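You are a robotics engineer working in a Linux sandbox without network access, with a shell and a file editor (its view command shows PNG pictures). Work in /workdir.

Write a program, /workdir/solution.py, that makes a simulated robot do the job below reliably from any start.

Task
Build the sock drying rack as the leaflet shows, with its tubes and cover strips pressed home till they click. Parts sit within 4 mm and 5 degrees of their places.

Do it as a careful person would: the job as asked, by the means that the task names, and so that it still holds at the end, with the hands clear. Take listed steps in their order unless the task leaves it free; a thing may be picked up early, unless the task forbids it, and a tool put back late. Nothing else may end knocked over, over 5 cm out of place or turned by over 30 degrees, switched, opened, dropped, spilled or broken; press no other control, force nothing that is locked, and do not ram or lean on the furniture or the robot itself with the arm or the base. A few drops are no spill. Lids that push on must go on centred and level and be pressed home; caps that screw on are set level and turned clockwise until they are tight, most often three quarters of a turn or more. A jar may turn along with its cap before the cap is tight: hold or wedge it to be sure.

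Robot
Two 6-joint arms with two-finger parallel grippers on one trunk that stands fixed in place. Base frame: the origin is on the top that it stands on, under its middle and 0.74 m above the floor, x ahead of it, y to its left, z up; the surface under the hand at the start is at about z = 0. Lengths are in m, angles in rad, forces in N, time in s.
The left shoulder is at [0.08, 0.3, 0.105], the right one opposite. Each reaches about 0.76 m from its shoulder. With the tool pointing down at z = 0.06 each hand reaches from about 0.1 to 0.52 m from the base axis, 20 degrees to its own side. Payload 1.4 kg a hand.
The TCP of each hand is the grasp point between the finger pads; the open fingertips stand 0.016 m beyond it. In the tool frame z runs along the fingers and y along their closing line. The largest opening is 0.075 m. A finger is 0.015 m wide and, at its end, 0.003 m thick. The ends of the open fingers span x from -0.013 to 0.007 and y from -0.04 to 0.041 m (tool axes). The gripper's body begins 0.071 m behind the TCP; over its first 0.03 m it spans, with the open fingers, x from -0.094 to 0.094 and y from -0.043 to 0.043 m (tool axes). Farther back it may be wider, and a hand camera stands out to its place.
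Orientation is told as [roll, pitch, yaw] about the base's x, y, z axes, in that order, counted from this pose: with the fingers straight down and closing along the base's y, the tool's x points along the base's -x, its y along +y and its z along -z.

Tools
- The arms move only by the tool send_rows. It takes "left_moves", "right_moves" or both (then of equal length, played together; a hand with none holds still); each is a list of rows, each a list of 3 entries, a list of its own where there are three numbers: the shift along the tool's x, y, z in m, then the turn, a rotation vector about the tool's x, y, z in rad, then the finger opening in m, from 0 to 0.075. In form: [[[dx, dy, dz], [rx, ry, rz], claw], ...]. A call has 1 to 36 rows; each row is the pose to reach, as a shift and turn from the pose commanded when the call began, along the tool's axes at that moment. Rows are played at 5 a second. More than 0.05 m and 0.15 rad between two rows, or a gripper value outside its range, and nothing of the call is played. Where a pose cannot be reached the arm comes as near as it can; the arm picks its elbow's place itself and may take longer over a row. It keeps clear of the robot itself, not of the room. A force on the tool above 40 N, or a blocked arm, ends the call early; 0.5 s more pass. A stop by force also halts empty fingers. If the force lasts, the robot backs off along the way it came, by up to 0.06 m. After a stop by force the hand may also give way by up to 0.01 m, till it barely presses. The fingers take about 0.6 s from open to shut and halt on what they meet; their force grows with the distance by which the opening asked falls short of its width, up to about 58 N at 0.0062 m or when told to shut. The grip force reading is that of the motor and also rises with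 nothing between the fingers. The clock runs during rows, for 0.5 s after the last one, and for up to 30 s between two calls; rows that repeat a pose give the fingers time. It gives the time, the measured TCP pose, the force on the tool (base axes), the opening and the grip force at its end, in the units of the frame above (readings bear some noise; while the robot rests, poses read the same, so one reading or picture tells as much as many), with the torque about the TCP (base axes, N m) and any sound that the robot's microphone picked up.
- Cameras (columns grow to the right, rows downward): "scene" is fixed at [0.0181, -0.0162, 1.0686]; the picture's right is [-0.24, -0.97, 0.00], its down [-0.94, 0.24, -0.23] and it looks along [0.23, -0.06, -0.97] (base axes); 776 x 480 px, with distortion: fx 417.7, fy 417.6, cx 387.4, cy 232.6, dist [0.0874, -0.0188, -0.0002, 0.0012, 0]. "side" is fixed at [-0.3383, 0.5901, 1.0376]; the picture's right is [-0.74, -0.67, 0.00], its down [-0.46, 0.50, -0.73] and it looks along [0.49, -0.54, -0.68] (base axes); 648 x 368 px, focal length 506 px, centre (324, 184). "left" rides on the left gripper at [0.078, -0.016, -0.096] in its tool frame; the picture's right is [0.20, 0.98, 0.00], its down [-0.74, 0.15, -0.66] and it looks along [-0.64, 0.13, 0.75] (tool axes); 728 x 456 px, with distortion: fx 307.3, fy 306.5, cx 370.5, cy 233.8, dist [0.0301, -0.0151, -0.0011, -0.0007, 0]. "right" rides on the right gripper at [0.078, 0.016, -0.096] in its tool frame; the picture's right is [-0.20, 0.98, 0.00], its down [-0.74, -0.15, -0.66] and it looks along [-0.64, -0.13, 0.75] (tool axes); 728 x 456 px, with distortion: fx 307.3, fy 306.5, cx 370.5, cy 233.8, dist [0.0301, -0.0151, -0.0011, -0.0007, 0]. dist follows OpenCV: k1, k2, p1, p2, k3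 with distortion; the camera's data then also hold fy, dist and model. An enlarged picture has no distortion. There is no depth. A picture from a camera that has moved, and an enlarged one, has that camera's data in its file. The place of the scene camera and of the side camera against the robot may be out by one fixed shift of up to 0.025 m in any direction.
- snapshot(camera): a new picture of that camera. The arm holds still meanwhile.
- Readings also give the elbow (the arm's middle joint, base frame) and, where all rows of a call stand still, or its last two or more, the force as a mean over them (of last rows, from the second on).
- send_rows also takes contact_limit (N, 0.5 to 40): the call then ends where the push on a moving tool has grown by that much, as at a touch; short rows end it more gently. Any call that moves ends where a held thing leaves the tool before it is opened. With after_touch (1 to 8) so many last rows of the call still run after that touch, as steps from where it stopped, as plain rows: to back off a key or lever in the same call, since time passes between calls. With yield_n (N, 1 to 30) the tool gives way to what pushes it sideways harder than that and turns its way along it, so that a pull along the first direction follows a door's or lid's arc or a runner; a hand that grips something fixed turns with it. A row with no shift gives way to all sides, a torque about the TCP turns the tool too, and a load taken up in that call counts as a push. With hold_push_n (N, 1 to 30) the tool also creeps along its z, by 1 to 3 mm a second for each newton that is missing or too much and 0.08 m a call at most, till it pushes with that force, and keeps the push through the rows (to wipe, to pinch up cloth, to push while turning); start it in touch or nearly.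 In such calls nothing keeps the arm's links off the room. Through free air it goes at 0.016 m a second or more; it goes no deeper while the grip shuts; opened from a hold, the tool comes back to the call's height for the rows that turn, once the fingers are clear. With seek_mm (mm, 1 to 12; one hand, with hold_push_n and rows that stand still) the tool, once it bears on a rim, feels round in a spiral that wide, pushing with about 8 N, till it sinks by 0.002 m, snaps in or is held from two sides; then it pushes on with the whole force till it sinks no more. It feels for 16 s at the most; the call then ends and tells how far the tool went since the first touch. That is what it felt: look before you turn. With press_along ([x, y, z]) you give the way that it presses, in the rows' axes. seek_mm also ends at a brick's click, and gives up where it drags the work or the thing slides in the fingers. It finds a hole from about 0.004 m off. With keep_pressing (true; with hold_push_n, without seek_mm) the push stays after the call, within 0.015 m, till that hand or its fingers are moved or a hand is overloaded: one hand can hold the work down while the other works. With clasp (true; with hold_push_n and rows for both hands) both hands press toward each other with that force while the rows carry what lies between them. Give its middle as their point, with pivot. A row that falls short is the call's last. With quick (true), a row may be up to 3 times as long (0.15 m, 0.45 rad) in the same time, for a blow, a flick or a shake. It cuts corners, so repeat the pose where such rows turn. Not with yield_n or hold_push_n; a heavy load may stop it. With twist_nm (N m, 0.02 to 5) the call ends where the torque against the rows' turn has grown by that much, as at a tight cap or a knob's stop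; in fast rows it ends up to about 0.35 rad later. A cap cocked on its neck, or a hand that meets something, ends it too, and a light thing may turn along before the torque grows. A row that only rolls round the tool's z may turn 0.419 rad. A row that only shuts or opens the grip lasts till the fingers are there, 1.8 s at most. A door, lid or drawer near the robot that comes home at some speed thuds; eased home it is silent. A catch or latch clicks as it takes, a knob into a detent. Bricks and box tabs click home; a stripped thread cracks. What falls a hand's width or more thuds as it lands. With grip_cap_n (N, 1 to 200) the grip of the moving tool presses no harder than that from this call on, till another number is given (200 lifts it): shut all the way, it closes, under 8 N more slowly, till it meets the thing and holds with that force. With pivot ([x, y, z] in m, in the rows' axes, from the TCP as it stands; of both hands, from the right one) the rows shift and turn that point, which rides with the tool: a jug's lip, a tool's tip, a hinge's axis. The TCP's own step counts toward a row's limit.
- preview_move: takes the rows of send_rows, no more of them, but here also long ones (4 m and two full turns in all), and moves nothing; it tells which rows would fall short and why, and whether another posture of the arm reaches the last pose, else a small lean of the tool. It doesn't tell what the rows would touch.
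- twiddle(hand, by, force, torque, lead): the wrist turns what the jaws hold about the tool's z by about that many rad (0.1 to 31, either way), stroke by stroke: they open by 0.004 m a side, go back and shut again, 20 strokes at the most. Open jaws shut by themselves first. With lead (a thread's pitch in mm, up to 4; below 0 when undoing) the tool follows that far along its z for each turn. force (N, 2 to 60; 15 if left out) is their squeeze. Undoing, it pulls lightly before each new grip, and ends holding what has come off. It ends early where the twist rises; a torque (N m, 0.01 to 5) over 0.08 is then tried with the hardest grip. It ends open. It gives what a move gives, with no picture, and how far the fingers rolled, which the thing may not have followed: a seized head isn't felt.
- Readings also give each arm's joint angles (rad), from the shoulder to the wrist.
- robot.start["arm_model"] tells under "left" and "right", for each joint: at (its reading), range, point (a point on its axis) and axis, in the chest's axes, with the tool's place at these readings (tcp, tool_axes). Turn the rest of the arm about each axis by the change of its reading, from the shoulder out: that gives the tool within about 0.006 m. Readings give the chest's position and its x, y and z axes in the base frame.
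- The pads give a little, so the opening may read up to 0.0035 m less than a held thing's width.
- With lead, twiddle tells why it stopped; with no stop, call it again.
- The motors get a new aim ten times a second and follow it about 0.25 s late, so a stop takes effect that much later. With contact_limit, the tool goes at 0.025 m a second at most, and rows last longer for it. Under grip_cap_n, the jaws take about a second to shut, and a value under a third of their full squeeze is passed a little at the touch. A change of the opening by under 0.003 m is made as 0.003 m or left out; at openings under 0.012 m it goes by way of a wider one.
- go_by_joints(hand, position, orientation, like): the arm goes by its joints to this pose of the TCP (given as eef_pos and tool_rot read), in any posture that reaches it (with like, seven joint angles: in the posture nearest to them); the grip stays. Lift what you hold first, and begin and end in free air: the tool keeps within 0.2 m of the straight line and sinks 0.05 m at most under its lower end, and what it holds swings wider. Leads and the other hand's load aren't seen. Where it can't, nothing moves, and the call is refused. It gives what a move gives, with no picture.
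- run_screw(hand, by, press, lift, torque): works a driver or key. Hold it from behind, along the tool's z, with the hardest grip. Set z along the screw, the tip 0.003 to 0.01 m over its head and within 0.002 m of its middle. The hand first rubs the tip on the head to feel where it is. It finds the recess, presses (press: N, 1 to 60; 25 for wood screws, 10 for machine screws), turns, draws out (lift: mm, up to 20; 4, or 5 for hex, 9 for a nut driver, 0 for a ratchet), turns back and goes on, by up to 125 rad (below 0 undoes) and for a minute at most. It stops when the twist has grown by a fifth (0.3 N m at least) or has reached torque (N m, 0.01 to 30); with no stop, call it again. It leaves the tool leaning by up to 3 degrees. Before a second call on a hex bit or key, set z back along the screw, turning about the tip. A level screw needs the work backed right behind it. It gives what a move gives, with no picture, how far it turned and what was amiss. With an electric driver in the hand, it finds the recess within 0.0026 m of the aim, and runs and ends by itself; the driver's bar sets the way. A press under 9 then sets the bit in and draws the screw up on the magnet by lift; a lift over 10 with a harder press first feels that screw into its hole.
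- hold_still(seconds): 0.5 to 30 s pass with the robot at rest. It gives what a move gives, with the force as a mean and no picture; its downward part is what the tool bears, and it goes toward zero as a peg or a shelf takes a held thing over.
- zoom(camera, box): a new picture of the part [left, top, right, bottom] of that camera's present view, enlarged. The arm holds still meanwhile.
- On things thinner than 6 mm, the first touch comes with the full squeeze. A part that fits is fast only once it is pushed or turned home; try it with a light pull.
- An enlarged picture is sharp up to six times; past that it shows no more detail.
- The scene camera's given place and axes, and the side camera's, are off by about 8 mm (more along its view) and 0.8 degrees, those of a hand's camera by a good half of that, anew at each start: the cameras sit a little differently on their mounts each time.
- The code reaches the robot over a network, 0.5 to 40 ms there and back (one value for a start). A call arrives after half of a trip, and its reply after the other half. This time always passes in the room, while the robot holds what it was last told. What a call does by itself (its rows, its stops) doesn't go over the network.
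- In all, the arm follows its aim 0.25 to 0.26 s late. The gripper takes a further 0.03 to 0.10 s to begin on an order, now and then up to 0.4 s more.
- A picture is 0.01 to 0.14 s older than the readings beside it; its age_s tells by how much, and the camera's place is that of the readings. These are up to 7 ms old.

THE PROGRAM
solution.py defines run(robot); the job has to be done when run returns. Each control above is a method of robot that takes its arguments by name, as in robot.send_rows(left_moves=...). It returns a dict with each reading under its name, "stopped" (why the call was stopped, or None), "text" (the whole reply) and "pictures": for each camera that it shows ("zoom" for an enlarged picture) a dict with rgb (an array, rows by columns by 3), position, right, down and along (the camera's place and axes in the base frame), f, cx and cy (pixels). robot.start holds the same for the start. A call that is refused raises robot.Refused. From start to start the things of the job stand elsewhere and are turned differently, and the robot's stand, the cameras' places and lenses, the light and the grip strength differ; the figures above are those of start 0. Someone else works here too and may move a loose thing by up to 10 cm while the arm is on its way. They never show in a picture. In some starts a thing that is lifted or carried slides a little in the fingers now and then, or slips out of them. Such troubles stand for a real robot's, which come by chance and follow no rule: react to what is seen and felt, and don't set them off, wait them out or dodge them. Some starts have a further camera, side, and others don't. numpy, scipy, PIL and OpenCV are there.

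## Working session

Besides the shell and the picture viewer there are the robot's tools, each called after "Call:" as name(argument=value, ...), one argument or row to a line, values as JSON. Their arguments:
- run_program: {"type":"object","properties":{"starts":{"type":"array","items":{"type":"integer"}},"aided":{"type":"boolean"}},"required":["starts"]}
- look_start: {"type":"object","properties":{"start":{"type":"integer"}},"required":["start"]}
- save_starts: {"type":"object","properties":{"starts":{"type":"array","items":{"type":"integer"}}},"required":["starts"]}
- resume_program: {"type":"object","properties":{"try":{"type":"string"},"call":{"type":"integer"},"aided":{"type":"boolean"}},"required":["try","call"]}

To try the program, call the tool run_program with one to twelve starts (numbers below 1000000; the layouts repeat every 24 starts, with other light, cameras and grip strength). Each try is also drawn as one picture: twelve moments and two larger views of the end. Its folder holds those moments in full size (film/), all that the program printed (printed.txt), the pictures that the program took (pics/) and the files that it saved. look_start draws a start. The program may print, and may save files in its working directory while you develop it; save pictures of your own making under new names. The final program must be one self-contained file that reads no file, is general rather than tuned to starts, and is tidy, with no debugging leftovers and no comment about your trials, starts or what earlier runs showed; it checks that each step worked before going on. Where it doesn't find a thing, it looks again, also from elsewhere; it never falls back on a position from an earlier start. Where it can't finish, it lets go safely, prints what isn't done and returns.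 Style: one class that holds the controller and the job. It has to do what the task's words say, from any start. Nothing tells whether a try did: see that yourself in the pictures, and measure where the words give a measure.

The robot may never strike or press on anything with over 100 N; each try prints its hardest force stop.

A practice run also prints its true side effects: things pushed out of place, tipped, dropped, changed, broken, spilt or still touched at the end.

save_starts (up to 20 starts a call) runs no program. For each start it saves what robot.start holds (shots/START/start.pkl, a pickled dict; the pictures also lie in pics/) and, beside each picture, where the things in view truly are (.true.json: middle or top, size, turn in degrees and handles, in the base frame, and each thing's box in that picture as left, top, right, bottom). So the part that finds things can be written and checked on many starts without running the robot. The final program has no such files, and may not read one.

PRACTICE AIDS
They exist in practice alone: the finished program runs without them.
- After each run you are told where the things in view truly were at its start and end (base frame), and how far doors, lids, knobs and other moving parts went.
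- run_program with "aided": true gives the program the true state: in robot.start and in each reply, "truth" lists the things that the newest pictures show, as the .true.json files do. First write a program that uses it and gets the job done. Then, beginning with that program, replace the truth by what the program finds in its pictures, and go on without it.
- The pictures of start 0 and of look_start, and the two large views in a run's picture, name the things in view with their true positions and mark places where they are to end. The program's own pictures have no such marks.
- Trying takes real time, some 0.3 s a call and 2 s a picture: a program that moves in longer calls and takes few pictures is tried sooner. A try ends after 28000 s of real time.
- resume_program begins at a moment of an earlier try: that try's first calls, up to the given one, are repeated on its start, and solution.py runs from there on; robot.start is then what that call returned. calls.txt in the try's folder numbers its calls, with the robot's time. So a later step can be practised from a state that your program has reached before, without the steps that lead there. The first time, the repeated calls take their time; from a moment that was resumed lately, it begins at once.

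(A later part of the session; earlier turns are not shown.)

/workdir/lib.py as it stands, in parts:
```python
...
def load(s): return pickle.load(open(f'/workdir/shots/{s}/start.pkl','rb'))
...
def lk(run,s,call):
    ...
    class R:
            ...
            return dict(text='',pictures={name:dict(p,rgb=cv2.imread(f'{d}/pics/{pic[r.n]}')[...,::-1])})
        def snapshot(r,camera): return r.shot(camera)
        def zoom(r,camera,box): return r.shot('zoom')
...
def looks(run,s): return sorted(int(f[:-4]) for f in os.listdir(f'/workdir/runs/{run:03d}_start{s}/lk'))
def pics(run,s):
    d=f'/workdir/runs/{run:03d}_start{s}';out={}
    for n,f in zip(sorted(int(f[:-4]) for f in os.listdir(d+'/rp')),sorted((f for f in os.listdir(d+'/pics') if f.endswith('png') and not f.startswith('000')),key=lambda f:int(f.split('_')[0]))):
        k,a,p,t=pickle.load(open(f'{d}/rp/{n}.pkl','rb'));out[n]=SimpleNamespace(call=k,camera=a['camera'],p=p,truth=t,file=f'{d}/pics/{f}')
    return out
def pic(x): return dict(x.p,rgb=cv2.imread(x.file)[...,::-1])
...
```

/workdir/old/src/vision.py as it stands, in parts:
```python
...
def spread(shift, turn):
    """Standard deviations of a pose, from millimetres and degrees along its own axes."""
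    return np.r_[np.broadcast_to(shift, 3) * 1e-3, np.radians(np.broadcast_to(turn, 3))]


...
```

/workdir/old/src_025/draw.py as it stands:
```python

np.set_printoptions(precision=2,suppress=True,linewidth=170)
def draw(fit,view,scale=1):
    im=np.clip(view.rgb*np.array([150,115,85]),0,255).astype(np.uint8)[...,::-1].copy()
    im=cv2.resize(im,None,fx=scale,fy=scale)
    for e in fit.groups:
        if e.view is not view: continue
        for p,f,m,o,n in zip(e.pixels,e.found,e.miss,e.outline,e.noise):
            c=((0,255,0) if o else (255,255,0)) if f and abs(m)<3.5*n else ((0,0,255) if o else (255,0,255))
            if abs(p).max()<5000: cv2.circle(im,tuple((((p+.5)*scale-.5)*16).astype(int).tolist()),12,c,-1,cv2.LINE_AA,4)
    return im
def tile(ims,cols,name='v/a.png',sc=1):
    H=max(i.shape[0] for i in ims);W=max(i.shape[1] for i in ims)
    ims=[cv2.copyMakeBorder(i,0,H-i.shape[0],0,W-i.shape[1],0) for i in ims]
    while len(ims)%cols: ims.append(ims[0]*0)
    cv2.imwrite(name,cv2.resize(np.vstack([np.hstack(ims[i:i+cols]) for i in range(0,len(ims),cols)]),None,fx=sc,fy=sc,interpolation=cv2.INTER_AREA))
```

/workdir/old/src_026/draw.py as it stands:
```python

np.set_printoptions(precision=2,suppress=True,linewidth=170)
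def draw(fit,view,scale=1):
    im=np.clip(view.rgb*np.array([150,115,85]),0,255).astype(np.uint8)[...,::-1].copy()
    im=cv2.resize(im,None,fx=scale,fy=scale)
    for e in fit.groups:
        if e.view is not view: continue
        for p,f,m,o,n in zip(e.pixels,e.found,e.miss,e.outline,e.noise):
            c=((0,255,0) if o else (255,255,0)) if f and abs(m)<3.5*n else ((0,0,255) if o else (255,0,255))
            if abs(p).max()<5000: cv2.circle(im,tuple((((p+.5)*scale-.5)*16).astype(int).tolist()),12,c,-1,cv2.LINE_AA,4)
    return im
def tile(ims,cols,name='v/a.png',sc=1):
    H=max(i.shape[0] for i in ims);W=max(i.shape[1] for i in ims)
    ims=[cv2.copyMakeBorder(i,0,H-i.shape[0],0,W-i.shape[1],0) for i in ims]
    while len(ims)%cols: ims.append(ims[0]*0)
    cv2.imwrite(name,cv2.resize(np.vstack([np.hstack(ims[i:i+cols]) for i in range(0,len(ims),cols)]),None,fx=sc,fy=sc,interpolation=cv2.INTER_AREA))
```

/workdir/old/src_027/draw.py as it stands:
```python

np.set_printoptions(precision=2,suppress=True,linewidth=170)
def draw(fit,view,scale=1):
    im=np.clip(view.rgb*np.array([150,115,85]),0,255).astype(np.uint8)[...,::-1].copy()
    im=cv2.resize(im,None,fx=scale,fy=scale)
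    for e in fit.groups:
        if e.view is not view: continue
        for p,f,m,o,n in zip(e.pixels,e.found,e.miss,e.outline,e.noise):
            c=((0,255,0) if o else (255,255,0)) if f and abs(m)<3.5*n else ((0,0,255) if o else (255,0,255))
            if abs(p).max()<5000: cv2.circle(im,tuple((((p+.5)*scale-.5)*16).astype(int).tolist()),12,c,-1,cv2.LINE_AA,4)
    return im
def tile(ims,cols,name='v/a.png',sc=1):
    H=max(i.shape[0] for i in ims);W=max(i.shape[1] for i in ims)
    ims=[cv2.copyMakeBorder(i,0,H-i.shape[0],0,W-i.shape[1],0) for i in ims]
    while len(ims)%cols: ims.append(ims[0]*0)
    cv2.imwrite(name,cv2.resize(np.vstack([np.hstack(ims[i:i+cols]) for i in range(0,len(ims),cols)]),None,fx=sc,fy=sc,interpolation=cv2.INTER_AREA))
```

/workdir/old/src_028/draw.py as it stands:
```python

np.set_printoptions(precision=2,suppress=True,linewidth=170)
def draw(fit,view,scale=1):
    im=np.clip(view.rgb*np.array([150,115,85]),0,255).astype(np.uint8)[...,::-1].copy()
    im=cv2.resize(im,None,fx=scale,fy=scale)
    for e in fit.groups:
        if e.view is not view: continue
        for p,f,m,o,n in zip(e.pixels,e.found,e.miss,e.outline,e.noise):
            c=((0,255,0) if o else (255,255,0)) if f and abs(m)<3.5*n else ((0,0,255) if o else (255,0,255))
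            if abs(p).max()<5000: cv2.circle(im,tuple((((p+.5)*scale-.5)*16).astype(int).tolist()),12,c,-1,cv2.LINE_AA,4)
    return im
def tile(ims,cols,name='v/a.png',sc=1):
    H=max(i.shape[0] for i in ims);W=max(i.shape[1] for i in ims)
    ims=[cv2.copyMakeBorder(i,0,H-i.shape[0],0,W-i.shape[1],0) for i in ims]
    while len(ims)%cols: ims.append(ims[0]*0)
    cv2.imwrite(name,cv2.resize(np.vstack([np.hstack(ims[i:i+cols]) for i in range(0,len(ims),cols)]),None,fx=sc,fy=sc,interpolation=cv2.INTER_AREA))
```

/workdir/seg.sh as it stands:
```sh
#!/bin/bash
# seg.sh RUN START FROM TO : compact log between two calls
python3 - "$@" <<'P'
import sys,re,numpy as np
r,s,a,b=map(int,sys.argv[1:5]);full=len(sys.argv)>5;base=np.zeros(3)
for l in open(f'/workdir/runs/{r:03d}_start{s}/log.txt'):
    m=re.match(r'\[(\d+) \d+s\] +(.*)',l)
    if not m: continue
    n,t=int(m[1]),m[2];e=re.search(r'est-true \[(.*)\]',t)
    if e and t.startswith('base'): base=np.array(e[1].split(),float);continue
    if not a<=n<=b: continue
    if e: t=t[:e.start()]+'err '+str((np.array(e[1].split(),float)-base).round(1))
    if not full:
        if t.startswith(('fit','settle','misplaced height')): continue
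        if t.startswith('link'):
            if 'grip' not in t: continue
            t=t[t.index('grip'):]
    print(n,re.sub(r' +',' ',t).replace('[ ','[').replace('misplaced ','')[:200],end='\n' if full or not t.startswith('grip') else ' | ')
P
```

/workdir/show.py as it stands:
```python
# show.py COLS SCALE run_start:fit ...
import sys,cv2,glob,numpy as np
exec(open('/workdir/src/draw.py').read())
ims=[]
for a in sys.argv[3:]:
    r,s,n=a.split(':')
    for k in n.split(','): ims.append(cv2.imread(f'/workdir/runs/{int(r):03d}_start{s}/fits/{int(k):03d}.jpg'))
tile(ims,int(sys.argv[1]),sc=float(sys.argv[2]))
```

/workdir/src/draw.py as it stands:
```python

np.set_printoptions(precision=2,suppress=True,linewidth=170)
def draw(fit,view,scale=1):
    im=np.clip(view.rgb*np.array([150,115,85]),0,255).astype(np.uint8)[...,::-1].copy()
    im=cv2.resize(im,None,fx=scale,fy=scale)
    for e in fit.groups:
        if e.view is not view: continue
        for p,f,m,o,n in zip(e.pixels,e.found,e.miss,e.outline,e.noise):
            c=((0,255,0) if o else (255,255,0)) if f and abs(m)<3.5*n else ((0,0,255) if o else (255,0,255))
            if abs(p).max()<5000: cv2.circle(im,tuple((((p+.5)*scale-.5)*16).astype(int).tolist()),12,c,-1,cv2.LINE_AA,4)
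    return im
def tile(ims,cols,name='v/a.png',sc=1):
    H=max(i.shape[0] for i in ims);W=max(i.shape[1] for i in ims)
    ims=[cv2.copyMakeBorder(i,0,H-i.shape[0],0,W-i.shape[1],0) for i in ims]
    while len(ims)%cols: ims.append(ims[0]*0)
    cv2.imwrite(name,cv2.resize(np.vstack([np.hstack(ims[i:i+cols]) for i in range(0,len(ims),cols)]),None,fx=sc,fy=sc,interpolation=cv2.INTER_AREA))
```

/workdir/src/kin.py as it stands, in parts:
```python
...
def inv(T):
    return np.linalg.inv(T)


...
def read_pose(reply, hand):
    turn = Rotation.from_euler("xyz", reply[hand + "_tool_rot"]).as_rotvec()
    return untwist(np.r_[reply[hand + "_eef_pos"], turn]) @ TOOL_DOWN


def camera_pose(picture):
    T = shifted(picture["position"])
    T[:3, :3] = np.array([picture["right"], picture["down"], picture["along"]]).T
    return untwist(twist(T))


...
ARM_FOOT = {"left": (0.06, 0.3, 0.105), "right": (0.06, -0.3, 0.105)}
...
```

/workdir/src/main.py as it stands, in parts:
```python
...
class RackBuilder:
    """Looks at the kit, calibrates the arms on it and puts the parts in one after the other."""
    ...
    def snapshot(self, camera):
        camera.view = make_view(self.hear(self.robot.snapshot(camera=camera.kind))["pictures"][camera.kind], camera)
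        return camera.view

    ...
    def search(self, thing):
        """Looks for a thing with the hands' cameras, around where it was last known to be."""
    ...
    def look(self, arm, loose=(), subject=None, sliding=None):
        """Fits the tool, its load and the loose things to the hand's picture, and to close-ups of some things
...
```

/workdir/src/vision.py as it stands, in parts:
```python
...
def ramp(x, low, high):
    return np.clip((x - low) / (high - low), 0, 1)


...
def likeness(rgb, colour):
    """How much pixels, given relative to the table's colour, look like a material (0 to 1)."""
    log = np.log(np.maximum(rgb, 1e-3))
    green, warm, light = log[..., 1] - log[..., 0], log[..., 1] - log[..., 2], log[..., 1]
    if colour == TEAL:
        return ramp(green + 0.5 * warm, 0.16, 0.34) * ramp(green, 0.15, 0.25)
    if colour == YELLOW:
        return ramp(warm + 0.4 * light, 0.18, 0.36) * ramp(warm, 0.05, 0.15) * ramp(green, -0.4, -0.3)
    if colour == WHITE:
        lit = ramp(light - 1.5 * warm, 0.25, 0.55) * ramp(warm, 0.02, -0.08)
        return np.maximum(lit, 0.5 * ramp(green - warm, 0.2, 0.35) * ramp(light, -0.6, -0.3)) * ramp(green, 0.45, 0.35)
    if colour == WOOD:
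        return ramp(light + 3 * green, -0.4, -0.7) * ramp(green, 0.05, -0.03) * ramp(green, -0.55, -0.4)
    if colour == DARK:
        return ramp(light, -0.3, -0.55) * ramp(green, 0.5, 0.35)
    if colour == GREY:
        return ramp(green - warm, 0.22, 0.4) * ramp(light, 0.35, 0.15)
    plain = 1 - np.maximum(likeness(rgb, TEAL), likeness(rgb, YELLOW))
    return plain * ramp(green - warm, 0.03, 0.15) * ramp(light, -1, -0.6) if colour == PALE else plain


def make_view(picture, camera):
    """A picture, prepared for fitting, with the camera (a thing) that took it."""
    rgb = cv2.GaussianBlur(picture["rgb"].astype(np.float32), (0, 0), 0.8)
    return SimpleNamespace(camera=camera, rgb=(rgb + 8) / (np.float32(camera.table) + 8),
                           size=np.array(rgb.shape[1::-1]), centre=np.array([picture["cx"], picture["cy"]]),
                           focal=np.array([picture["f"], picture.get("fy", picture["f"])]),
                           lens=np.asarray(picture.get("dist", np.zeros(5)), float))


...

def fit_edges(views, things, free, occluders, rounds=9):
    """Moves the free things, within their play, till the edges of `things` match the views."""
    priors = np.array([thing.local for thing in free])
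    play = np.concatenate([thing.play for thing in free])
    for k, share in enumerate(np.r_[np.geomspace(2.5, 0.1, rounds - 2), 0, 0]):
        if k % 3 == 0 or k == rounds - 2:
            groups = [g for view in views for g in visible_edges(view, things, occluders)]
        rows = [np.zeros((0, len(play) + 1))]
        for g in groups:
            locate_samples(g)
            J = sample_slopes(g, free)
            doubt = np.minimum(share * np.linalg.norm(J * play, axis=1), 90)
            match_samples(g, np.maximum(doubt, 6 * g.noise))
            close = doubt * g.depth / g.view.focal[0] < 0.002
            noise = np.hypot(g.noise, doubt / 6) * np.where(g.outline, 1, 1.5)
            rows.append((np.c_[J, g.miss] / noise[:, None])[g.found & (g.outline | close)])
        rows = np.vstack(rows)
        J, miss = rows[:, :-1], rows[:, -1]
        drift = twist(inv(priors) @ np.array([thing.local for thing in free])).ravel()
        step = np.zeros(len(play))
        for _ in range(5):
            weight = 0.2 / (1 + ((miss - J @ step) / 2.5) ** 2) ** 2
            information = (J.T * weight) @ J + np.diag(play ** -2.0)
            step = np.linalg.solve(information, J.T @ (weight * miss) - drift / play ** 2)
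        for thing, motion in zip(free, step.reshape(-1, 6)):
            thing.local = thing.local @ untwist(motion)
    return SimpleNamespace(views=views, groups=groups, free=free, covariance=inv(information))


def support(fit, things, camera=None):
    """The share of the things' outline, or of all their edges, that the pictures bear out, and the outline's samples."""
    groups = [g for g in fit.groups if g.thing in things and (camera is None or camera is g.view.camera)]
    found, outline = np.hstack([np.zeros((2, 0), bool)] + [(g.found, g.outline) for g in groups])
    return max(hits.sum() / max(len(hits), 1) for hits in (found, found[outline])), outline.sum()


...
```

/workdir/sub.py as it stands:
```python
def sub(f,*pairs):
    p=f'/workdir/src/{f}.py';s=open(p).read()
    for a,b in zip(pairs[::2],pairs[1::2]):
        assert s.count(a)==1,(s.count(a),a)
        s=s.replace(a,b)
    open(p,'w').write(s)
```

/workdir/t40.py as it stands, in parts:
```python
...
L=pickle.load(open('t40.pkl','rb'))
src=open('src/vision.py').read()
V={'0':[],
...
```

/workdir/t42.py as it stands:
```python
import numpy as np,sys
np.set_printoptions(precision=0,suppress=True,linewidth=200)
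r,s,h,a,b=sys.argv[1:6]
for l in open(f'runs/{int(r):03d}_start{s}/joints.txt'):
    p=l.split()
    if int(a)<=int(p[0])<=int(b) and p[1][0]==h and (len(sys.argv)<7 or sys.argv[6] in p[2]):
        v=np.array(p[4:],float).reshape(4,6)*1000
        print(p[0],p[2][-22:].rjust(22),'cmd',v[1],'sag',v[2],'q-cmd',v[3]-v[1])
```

```bash
cd /workdir; grep -n "^\[\(801\|812\) .* fit" runs/028_start505/log.txt | cut -c1-330; sed -n 1,75p runs/028_start505/log.txt | grep -v "ALIGN\|  try\|      " | cut -c1-200 | grep "true\|errors"
```

```text
1509:[801 1376s]   fit 340 left: base 0.80/5 holder 0.90/34 rail 0.77/43 rod 0.99/145 strip 0.71/101 tube 1.00/5 | scene: base 0.86/52 holder 0.68/89 rail 0.96/138 rod 0.98/215 strip 1.00/51 tube 0.87/76 | right: base 0.93/80 rail 0.97/298 rod 0.96/175 strip 0.64/167 tube 0.90/267
1525:[812 1392s]   fit 342 left: base 0.75/4 holder 0.96/34 rail 0.50/41 rod 0.97/145 strip 0.54/124 | scene: base 0.86/52 holder 0.69/89 rail 0.95/138 rod 0.98/218 strip 1.00/51 tube 0.82/79 | right: base 0.93/80 rail 0.96/296 rod 0.97/174 strip 0.63/166 tube 0.93/268
[8 21s] locate base True base true [359. 235.  17.] tilt 0 est-true [10.3  1.9  0. ]
[9 21s] locate rail True rail true [368. -70.  24.] tilt 0 est-true [ 4.4  2.3 -0.5]
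[11 21s] locate rail True rail true [ 314. -102.   24.] tilt 0 est-true [ 3.4  3.5 -0.5]
[12 21s] locate strip True strip true [137. -57.   5.] tilt 0 est-true [ 4.5  6.5 -0. ]
[14 21s] locate strip True strip true [254.  -8.   5.] tilt 0 est-true [ 5.6  4.7 -0. ]
[16 21s] base true [359. 235.  17.] tilt 0 est-true [10.  2.  0.]
[16 21s] rail true [368. -70.  24.] tilt 0 est-true [ 4.4  2.  -0.5]
[16 21s] rail true [ 314. -102.   24.] tilt 0 est-true [ 3.4  3.  -0.5]
[16 21s] strip true [137. -57.   5.] tilt 0 est-true [ 4.   5.6 -0. ]
[16 21s] strip true [254.  -8.   5.] tilt 0 est-true [ 5.4  4.4 -0. ]
[16 21s] rod true [310. 556.  23.] tilt 8 est-true [16.   2.8 -0. ]
[16 21s] rod true [277. 562.  23.] tilt 8 est-true [15.8  3.9 -0. ]
[16 21s] rod true [243. 568.  23.] tilt 8 est-true [16.5  5.1 -0. ]
[16 21s] rod true [210. 575.  23.] tilt 8 est-true [16.3  5.5 -0.1]
[16 21s] rod true [176. 581.  23.] tilt 8 est-true [17.6  9.4  0. ]
[16 21s] rod true [143. 588.  23.] tilt 8 est-true [16.6  6.5 -0. ]
[16 21s] tube true [ 474. -142.   85.] tilt 0 est-true [ 3.2  0.4 -0. ]
[16 21s] tube true [480. -82.  85.] tilt 0 est-true [ 3.7  0.3 -0.1]
[16 21s] tube true [485. -22.  85.] tilt 0 est-true [ 5.2 -0.1 -0. ]
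[16 21s] tube true [490.  38.  85.] tilt 0 est-true [ 6.9 -0.4  0. ]
[31 78s] errors left 5 [ -4.5   4.5  10.9 -34.4  -5.5 -10.6   0.    0.8   1.7   2.6   4.    0.    8.2   6.7  -2.3   1.8 -18.9 -13.6  -4.6   2.8   2.1  -4.   -1.3  -2.5]
```

```bash
cd /workdir; python3 show.py 1 1.2 28:505:342
```

```text
(no output)
```

View /workdir/v/a.png

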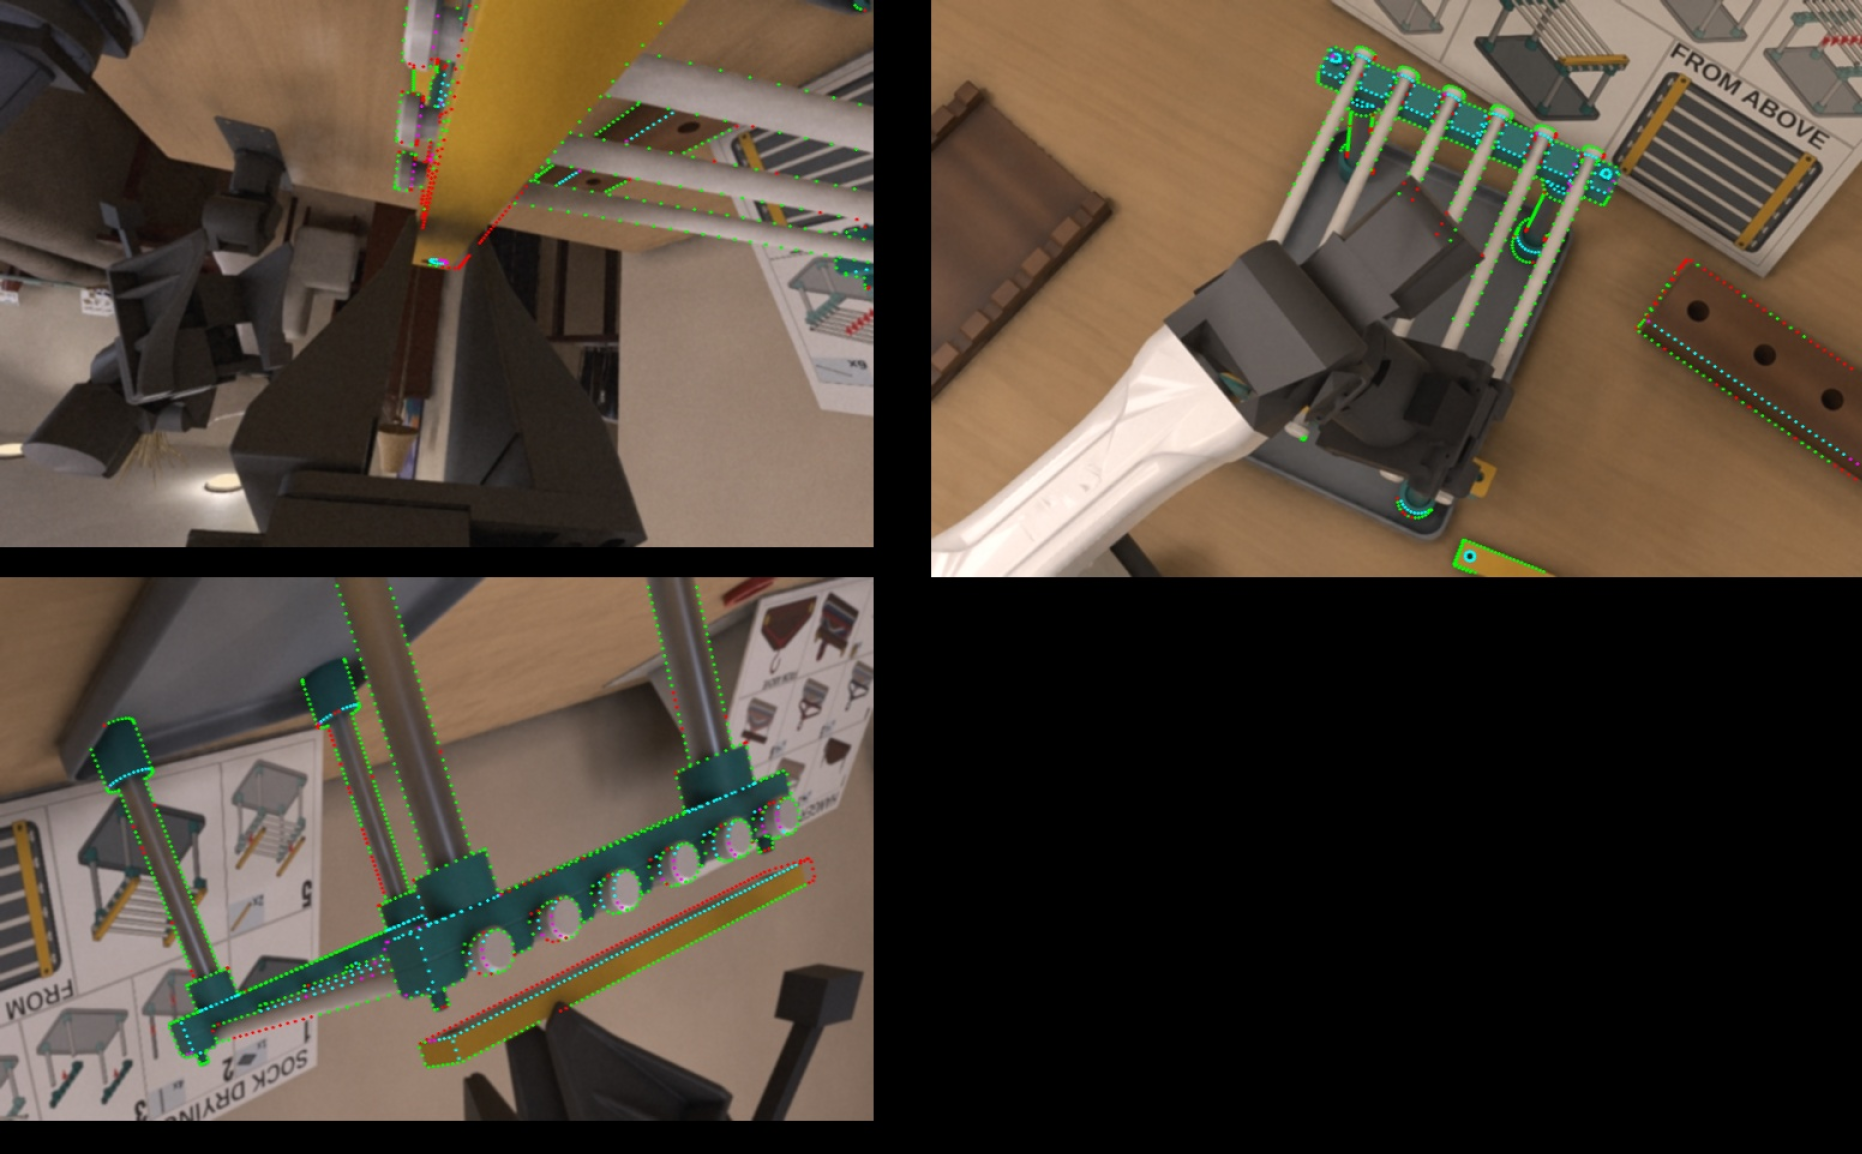

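```bash
cd /workdir; grep -h "errors" runs/02[5-8]_start*/log.txt >/dev/null; python3 - <<'E'
import glob,re,numpy as np
np.set_printoptions(precision=1,suppress=True,linewidth=200)
R=[]
for f in sorted(glob.glob('/workdir/runs/02[5-8]_start*/log.txt')):
    L=open(f).read().split('\n');eye={}
    for i,l in enumerate(L[:200]):
        m=re.search(r'\]\s+(left|right) \[(.*)\]$',l)
        if m and m[1] not in eye: eye[m[1]]=(np.array(m[2].split(),float),re.search(r'fit (\d+)',L[i-1])[1],L[i-1].split()[-1])
        m=re.search(r'errors (\w+) (\d+) \[(.*)\]',l)
        if m: e=np.array(m[3].split(),float);R.append((np.linalg.norm(e[18:21]),f[14:26],m[1],e[18:],*eye[m[1]]))
R.sort(key=lambda r:-r[0]);print(len(R),np.percentile([r[0] for r in R],[50,75,90]))
for r in R[:14]: print(*r[1:])
print(np.mean([r[4] for r in R[14:]],0),np.std([r[4] for r in R[14:]],0))
E
```

```text
96 [0.9 1.2 1.7]
028_start505 left [-4.6  2.8  2.1 -4.  -1.3 -2.5] [-1.8  2.2  3.7 -5.1 -2.3 -7.9] 11 0.52/112
027_start416 right [ 0.8  0.3 -2.3  6.6  3.6 -0.1] [-0.9  2.2  3.   1.6 -1.5 -6.8] 17 0.72/112
025_start323 left [-0.6  0.8  2.1 -1.5 -4.2 -1.1] [-1.2  0.8  3.6 -5.7 -2.2  3.1] 12 0.95/112
026_start409 left [-0.1 -0.3 -2.   1.5 -0.1  0.1] [ 4.2 -2.5  2.5  4.3  3.1  4.8] 11 0.70/112
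026_start404 right [-0.2  0.3 -1.9  2.3 -4.6 -0.7] [-2.8  5.7 -1.1 -3.3 -0.7  4.4] 17 0.57/112
027_start404 right [-0.2  0.2 -1.9  2.3 -4.4 -0.6] [-2.8  5.7 -1.1 -3.3 -0.7  4.3] 17 0.57/112
028_start509 left [-1.7  0.7 -0.3 -1.2 -2.6 -1.3] [ 0.3 -2.4  0.2 -0.1  0.7 -1.1] 11 1.00/112
025_start319 left [ 1.8  0.2  0.1  0.9 -4.2  0. ] [ 1.1  0.6 -3.9  7.4  0.7  2. ] 11 0.96/112
025_start305 left [-1.7 -0.5 -0.1 -1.6 -6.  -0.2] [ 3.1  0.6  1.2 -5.   4.7 -3.2] 11 0.88/112
025_start311 right [ 0.8  0.8 -1.3  0.5 -0.1 -1.1] [-1.9  0.7 -7.5  1.2  2.4  1.9] 17 0.72/112
027_start416 left [-1.3 -0.4  0.9 -3.8 -2.7  0.6] [ 1.1  2.5 -7.6 -3.7  3.   3.9] 11 0.72/112
025_start317 left [-1.3  0.6 -0.4 -1.9 -4.2 -1.2] [-0.1 -0.   6.  -5.4 -2.4 -8.9] 11 1.00/112
028_start501 left [ 1.  -0.4 -1.  -2.1 -1.   0.8] [ 3.   0.9 -7.6 -0.4  2.7  2.9] 11 0.81/112
025_start301 right [-0.1  0.2 -1.4 -0.9 -0.3 -0.5] [-4.9 -1.9 -3.1  4.1 -2.7  2.4] 17 0.68/112
[-0.2  0.3  0.5  1.1  0.5  0.3] [2.7 3.  5.5 3.2 2.8 3.9]
```

```bash
cd /workdir; python3 show.py 2 1.1 28:505:11 27:416:17 26:409:11 27:404:17
```

```text
(no output)
```

View /workdir/v/a.png

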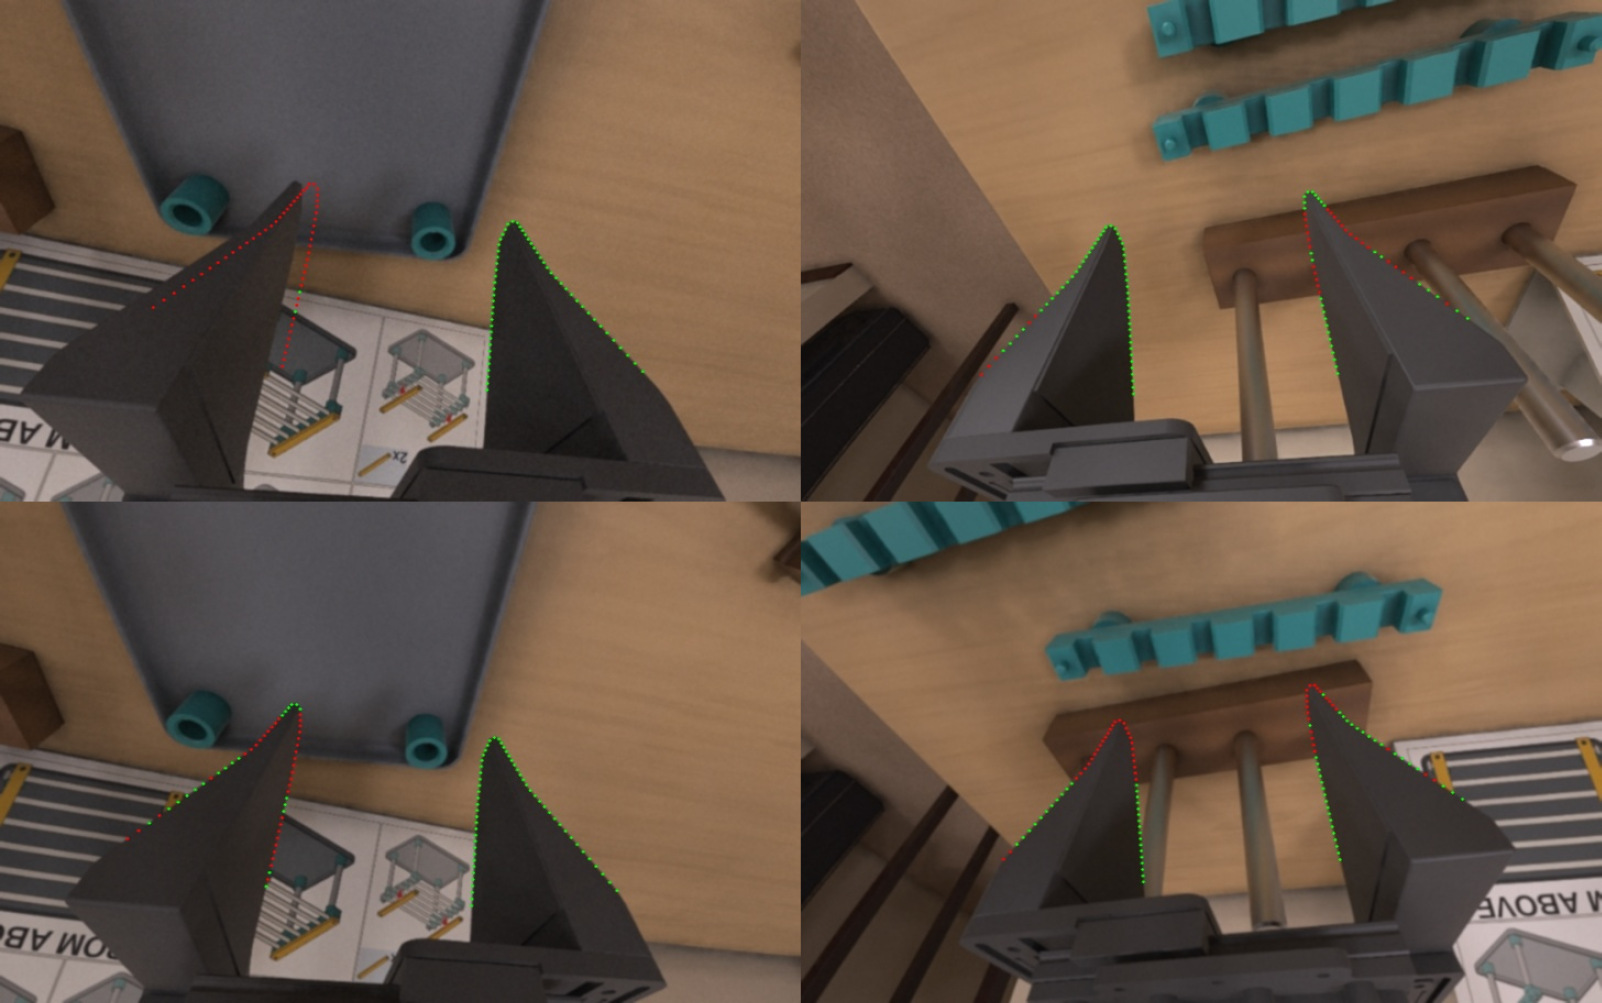

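```bash
cd /workdir; ls runs/028_start505/pics | head -8; cat > t44.py <<'E'
from lib import *
import glob
np.set_printoptions(precision=1,suppress=True,linewidth=200)
G=RackBuilder.look.__globals__;src=open('src/vision.py').read()
old='return ramp(light, -0.3, -0.55) * ramp(green, 0.5, 0.35)'
V={'0':old,'a':'return np.maximum(ramp(light, -0.3, -0.55), 0.7*ramp(green - warm, 0.15, 0.3)*ramp(light,0.1,-0.15)) * ramp(green, 0.5, 0.35)',
'b':'return ramp(light-0.7*(green-warm), -0.2, -0.7) * ramp(green, 0.5, 0.35)'}
D=[]
for d in sorted(glob.glob('runs/02[678]_start*')):
    r,s=int(d[5:8]),int(d[14:]);P=pics(r,s);L=looks(r,s)
    for hand in('left','right'):
        S=[x for n,x in P.items() if x.call=='snapshot' and x.camera==hand][:5]
        j=json.load(open(f'{d}/pics/000_{hand}.json')) if os.path.exists(f'{d}/pics/000_{hand}.json') else None
        D.append((r,s,hand,S,L[0]))
EYE={h:inv(read_pose(load(0),h))@camera_pose(load(0)['pictures'][h]) for h in ARM_FOOT}
for v in sys.argv[1:]:
    exec(src.replace(old,V[v]),G);R=[]
    for r,s,hand,S,c in D:
        b=lk(r,s,c);arm=b.arms[hand=='right'];cam=arm.camera;cam.play=spread((3,3,6),.4)
        views=[G['make_view'](pic(x),cam) for x in S]
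        def f(vs): cam.local=EYE[hand];F=G['fit_edges'](vs,arm.fingers,[cam],arm.fingers,12);return cam.local,support(F,arm.fingers)[0]
        T,sh=f(views);one=[f([w]) for w in views[:3]]+[f(views[:2]),f(views[2:])]
        R.append((sh*100,*[np.linalg.norm((t@inv(T))[:3,3])*1000 for t,_ in one],r,s,hand=='right'))
    R=np.array(R);print(v,'share',np.percentile(R[:,0],[0,10,50]),'single',np.percentile(R[:,1:4],[50,90,97,100]),'halves',np.percentile(R[:,4:6],[50,90,97,100]),R[R[:,0].argmin()],flush=True)
E
(timeout 500 python3 t44.py 0 b & timeout 500 python3 t44.py a; wait) 2>&1 | tail
```

```text
000_left.json
000_left.png
000_right.json
000_right.png
000_scene.json
000_scene.png
000_side.json
000_side.png
0 share [64.1 68.4 80.9] single [ 0.1  0.2  0.5 10.8] halves [0.  0.1 0.1 0.2] [ 64.1   0.7   0.1   0.1   0.    0.   28.  507.    0. ]
a share [64.1 68.4 80.8] single [ 0.1  0.2  0.5 12.8] halves [0.  0.1 0.1 0.2] [ 64.1   0.7   0.1   0.1   0.    0.   28.  507.    0. ]
b share [53.  65.3 76.9] single [ 0.1  0.2  0.4 11. ] halves [0.  0.1 0.1 0.2] [ 53.    1.1   0.2   0.    0.1   0.   28.  507.    0. ]
```

```bash
cd /workdir; PYTHONPATH=. python3 - <<'E'
from sub import sub
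sub('main','''        """Learns where the camera sits on the hand, then the arm's errors from views of the kit."""
        fit_edges([arm.camera.view], arm.fingers, [arm.camera], arm.fingers, 12)
''','''        """Learns from the fingers' outlines where the camera sits on the hand, and from the kit the arm's errors."""
        mount, views = arm.camera.local, [arm.camera.view]
''','''            choices = np.delete(choices, novelty.argmax(), 0)
            self.look(arm)
''','''            choices = np.delete(choices, novelty.argmax(), 0)
            if len(views) < 4:
                views.append(self.snapshot(arm.camera))
                arm.camera.local = mount
                fit_edges(views, arm.fingers, [arm.camera], arm.fingers, 12)
            self.look(arm)
''')
sub('shapes','tool, spread(3, 0.4)),','tool, spread((3, 3, 6), 0.4)),')
E
./seg.sh 28 419 190 250 | grep -v "true" | cut -c1-150; python3 t42.py 28 419 r 190 345 | cut -c1-150 | grep -v "pick"
```

```text
190 base [0. -0.2 0. -0.3 0.2 0.8]
190 ==== PICK right tube [487.5 -477.6 85. ] grasp [0. 0. 100.] 15.0
190 turn [0. 0. -108.] q [-41. 69. 95. 125. -0. -2.] guard [134.3]
194 pick tube [0. -0.4 -0. 0. -0.2 -0. ]
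195 glide [0.8 0. -0.5 2.6 4.3 1.5] F [2.4, -1.6, 2.3] gap 0.0454 trail [-0.5 0.4 0.7]
197 glide [-0.1 1.2 -0.4 -42.4 -108. 3.2] F [6.1, -3.4, 3.0] gap 0.0147
197 ==== PLACE tube [-112. -76. 6.] [173.4 -293.5 6.1]
197 turn [0. 0. -24.] q [3. -73. 235. 131. 10. 43.] guard [13.1]
200 watcher True [317.7 57.3 176.6] [-0.8 0.2 1.6 0.5 0.4 0.6]
203 grip [-1.2 -0.2 -1.8 0.1 90.4 5.3] | 203 ALIGN grip tube [-32. 0. -0. -0. -0. 0.]
203 grip [0.1 -0.1 -0.1 0. 3.2 -2.1] | 203 hits 210.4
203 hits 141.9
207 line_up tube [3.4 2.8 38. 2.2 2.4 38. ]
211 line_up tube [0.6 -1.2 34.8 0.6 -1.3 34.8]
215 grip [-0.5 -0.1 -0.2 -0. 3.4 -3.2] | 215 ALIGN grip tube [1. 0. 0. 0. -0. 0.]
215 grip [-0.3 0. 0. -0.1 1.2 0.1] | 215 hits 205.60000000000002
215 hits 207.70000000000002
215 line_up tube [2.8 -0.7 36.1 2.5 -0.5 36.1]
219 grip [-0.1 -0. -0.2 -0. 4.8 -3.7] | 219 ALIGN grip tube [1. -0. -0. 0. 0. -0.]
219 grip [-0.8 0. 0. -0.1 -0.1 0.1] | 219 hits 205.5
219 hits 207.3
219 line_up tube [0.6 0. 36. 0.5 -0.1 36. ]
220 glide [-5.8 -0.7 9.8 -2.3 -16.9 1.5] F [-0.9, 1.2, 15.5] gap 0.015
222 press 6 [-2.9 -0.5 9.3 1.1 -6.2 -1.8] F [-0.5, 2.0, 16.93]
222 !! MISS
222 draw_out tube [-2.1 -0.3 27.3 -2.5 -0.4 27.3]
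223 glide [-1.6 -0.2 3.2 42.8 -239.7 -3.2] F [0.4, 1.5, -3.1] gap 0.015
230 grip [0.1 -0.1 0.5 -0. 28.7 -3.9] | 230 ALIGN grip tube [1. 0. 0. -0. 0. 0.]
230 grip [-0.9 0. -0. -0.1 0.3 -0. ] | 230 hits 222.5
230 hits 218.70000000000002
230 line_up tube [1.3 1.7 37.8 1.2 1.3 37.8]
234 grip [-1. -0. -0. -0.1 0.6 -0.9] | 234 ALIGN grip tube [-1. -0. 0. -0. -0. 0.]
234 grip [1. -0. 0. -0.1 -0.1 0. ] | 234 hits 199.10000000000002
234 hits 203.0
234 line_up tube [-1.9 0.3 35.9 -1.7 0.1 35.9]
238 line_up tube [-1.6 -0.7 35.7 -1.1 -0.6 35.7]
242 line_up tube [0.4 -0.3 37.9 0.3 -0.4 37.9]
243 glide [-4.9 0. 9.8 1.8 -18.6 8.6] F [-2.1, -0.3, 17.1] gap 0.015
245 press 6 [0.9 -0.1 -0.7 -1.2 5.9 -1. ] F [0.5, -0.02, 1.47]
246 glide [-0.7 -0.4 1.2 0.4 -14.3 0.5] F [0.4, -0.1, 3.9] gap 0.015
247 press 6 [-0.3 -0.1 0.9 -0.5 -13.9 5.1] F [-1.0, -0.7, 4.64]
250 insert tube [0.5 -0. 1.6 0.1 -0.1 1.6]
250 inserted
192 settle/shake/_dropping cmd [-408.  693.  724. 1466.   -1.  -20.] sag [0. 4. 5. 1. 1. 0.] q-cmd [ 0. 12. 15. -5. -0. -1.]
198 place/travel/_dropping cmd [  26. -703. 2079. 1493.   98.  430.] sag [0. 4. 5. 1. 1. 0.] q-cmd [-10.   7. -12. -16. -20. -25.]
204 settle/shake/_dropping cmd [ 126. -722. 2061. 1516.  168.  512.] sag [0. 4. 5. 1. 1. 0.] q-cmd [ 6.  0.  1. -4. -2.  3.]
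208 settle/shake/_dropping cmd [ 118. -713. 2063. 1519.  170.  510.] sag [ 4.  2.  3. -2. -1.  2.] q-cmd [-8. -1.  9. -9. -4. -7.]
212 settle/shake/_dropping cmd [ 131. -711. 2059. 1524.  174.  519.] sag [-3.  0.  7. -6. -2. -4.] q-cmd [ -5.   3.   5. -12.   1.   0.]
216 settle/shake/_dropping cmd [ 126. -713. 2059. 1528.  168.  512.] sag [-4.  2.  6. -9. -0. -1.] q-cmd [ -7.   3.   7. -14.  -4. -12.]
220 insert/glide/_dropping cmd [ 142. -760. 2164. 1455.  191.  535.] sag [ -6.   2.   6. -12.  -2.  -8.] q-cmd [ -4.   1. -50.  49. -14. -15.]
221 insert/shake/_dropping cmd [ 134. -731. 2112. 1496.  173.  520.] sag [ -6.   2.   6. -12.  -2.  -8.] q-cmd [ 1. -0. -6.  5.  2. -0.]
222 insert/press/_dropping cmd [ 135. -735. 2164. 1474.  168.  522.] sag [ -6.   2.   6. -12.  -2.  -8.] q-cmd [ -7.  -6. -53.  23.   2.  -9.]
223 aw_out/glide/_dropping cmd [ 117. -889. 1985. 1505.  147.  500.] sag [ -6.   2.   6. -12.  -2.  -8.] q-cmd [-20.  11.  16.  -7.   0.  -6.]
227 settle/shake/_dropping cmd [ 150. -723. 2060. 1527.  188.  538.] sag [ -6.   2.   6. -12.  -2.  -8.] q-cmd [ -0.   4.   4. -12.  -1.   2.]
231 settle/shake/_dropping cmd [ 156. -730. 2069. 1524.  192.  535.] sag [ -3.   3.   5. -12.  -2.  -2.] q-cmd [-4.  1.  5. -6. -3.  1.]
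235 settle/shake/_dropping cmd [ 161. -729. 2068. 1522.  196.  538.] sag [-3.  2.  5. -8. -2. -0.] q-cmd [-6.  3.  4. -6. -3. -8.]
239 settle/shake/_dropping cmd [ 164. -732. 2069. 1520.  198.  545.] sag [-5.  3.  5. -7. -3. -5.] q-cmd [-12.   2.  -2.  -5.  -5.  -9.]
243 insert/glide/_dropping cmd [ 174. -784. 2180. 1444.  209.  562.] sag [-8.  2.  1. -6. -4. -7.] q-cmd [ -4.   3. -56.  51. -11. -18.]
244 insert/shake/_dropping cmd [ 167. -754. 2128. 1484.  200.  548.] sag [-8.  2.  1. -6. -4. -7.] q-cmd [-17.  -2.   1.  -8.  -3. -11.]
245 insert/press/_dropping cmd [ 167. -758. 2179. 1456.  193.  552.] sag [-8.  2.  1. -6. -4. -7.] q-cmd [-10.   3. -18.  -1.   3. -11.]
246 insert/glide/_dropping cmd [ 172. -812. 2262. 1389.  201.  555.] sag [-8.  2.  1. -6. -4. -7.] q-cmd [-12.   5. -19.  15.  -3. -14.]
247 insert/press/_dropping cmd [ 168. -786. 2261. 1391.  193.  554.] sag [-8.  2.  1. -6. -4. -7.] q-cmd [ -4. -19. -17.  11.   5. -13.]
251 s_home/press/_dropping cmd [ 172. -791. 2285. 1311.  184.  569.] sag [-8.  2.  1. -6. -4. -7.] q-cmd [ -6. -10. -41.  88.  15. -24.]
252 s_home/press/_dropping cmd [ 172. -785. 2306. 1257.  174.  581.] sag [-8.  2.  1. -6. -4. -7.] q-cmd [ -5. -16. -58. 136.  20. -39.]
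253 e/press_home/_dropping cmd [ 171. -801. 2248. 1405.  202.  548.] sag [-8.  2.  1. -6. -4. -7.] q-cmd [ -6.  -4.  -0.  -6.  -5. -10.]
254 lace/release/_dropping cmd [ 174. -808. 2247. 1404.  201.  545.] sag [-8.  2.  1. -6. -4. -7.] q-cmd [-4.  0.  1. -5. -2. -5.]
255 lace/release/_dropping cmd [ 178. -810. 2247. 1405.  203.  548.] sag [-8.  2.  1. -6. -4. -7.] q-cmd [-12.   2.   1.  -7.  -5. -11.]
256 elease/glide/_dropping cmd [  338. -1000.  2088.  1512.   261.   717.] sag [-8.  2.  1. -6. -4. -7.] q-cmd [  6.   6.  26. -19. -13.  -7.]
259  park/travel/_dropping cmd [-2300.   146.   945.  1399.    -1.     0.] sag [0. 4. 5. 1. 1. 0.] q-cmd [  3. -22.  22.  -9. -18.  14.]
263 settle/shake/_dropping cmd [-843.  249. 1783.  613.  442.  620.] sag [0. 4. 5. 1. 1. 0.] q-cmd [ 1.  5.  2.  4. -2. -0.]
271 place/travel/_dropping cmd [ 590. -524. 1790. 1447. -541. -865.] sag [0. 4. 5. 1. 1. 0.] q-cmd [-16.  13. -15. -14.  11.  11.]
278 settle/shake/_dropping cmd [ 595. -582. 1929. 1364. -543. -869.] sag [0. 4. 5. 1. 1. 0.] q-cmd [-4.  1.  4.  3.  1. -1.]
282 insert/glide/_dropping cmd [ 592. -627. 2039. 1280. -529. -860.] sag [-3.  2.  4.  2.  1. -1.] q-cmd [ -1.  11. -15.  21. -13. -11.]
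283 insert/glide/_dropping cmd [ 593. -624. 2072. 1257. -528. -857.] sag [-3.  2.  4.  2.  1. -1.] q-cmd [  2.   5. -17.  22.  -9.  -8.]
284 insert/press/_dropping cmd [ 594. -607. 2077. 1322. -510. -867.] sag [-3.  2.  4.  2.  1. -1.] q-cmd [  1.  -8. -22. -39. -23.   1.]
288 lace/release/_dropping cmd [ 597. -618. 2051. 1280. -534. -866.] sag [-3.  2.  4.  2.  1. -1.] q-cmd [-4.  1.  3.  1. -3. -1.]
289 lace/release/_dropping cmd [ 596. -619. 2050. 1279. -538. -866.] sag [-3.  2.  4.  2.  1. -1.] q-cmd [-2.  2.  4.  2.  1.  0.]
290 elease/glide/_dropping cmd [ 587. -525. 1805. 1451. -547. -881.] sag [-3.  2.  4.  2.  1. -1.] q-cmd [ -3.  -6.  20. -17.   8.   4.]
298  park/travel/_dropping cmd [-2300.   146.   945.  1399.    -1.     0.] sag [0. 4. 5. 1. 1. 0.] q-cmd [ 15. -18.  20.  16.  -8. -13.]
303 settle/shake/_dropping cmd [-986. 1047.  525.  999. -599. -807.] sag [0. 4. 5. 1. 1. 0.] q-cmd [ 0. 14.  3.  6. -3.  1.]
313 place/travel/_dropping cmd [   75.   166.  1272.  1478.  -796. -1446.] sag [0. 4. 5. 1. 1. 0.] q-cmd [ -5. -13. -13. -17.  22. -14.]
319 settle/shake/_dropping cmd [   82.   242.  1256.  1532.  -747. -1464.] sag [0. 4. 5. 1. 1. 0.] q-cmd [  0.   6.   2. -14.   0.  -3.]
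323 settle/shake/_dropping cmd [   81.   239.  1261.  1532.  -746. -1461.] sag [  0.   5.   3. -11.   1.  -2.] q-cmd [  1.   9.   7. -11.   4.   1.]
327 settle/shake/_dropping cmd [   80.   238.  1255.  1532.  -746. -1462.] sag [  0.   7.   6. -18.   3.   0.] q-cmd [  1.   8.   8. -13.   3.   4.]
331 settle/shake/_dropping cmd [   78.   238.  1254.  1532.  -747. -1464.] sag [  1.   8.   7. -20.   3.   2.] q-cmd [ 1. 11.  0. -9.  3.  1.]
335 settle/shake/_dropping cmd [   81.   235.  1259.  1532.  -748. -1464.] sag [  1.  10.   3. -20.   3.   2.] q-cmd [-2. 11.  4. -8.  1. -3.]
339 settle/shake/_dropping cmd [   81.   235.  1257.  1532.  -746. -1460.] sag [ -1.  11.   3. -20.   2.  -1.] q-cmd [-1.  9.  5. -7.  2. -3.]
343 insert/glide/_dropping cmd [   81.   198.  1376.  1456.  -746. -1452.] sag [ -1.  10.   4. -20.   2.  -2.] q-cmd [ -1.  16. -39.  31.   2.  -8.]
344 insert/shake/_dropping cmd [   81.   222.  1322.  1503.  -746. -1459.] sag [ -1.  10.   4. -20.   2.  -2.] q-cmd [-0.  6. -4.  6.  3. -2.]
345 insert/press/_dropping cmd [   81.   242.  1377.  1487.  -698. -1459.] sag [ -1.  10.   4. -20.   2.  -2.] q-cmd [  0. -22. -44.   9. -42.  -5.]
```

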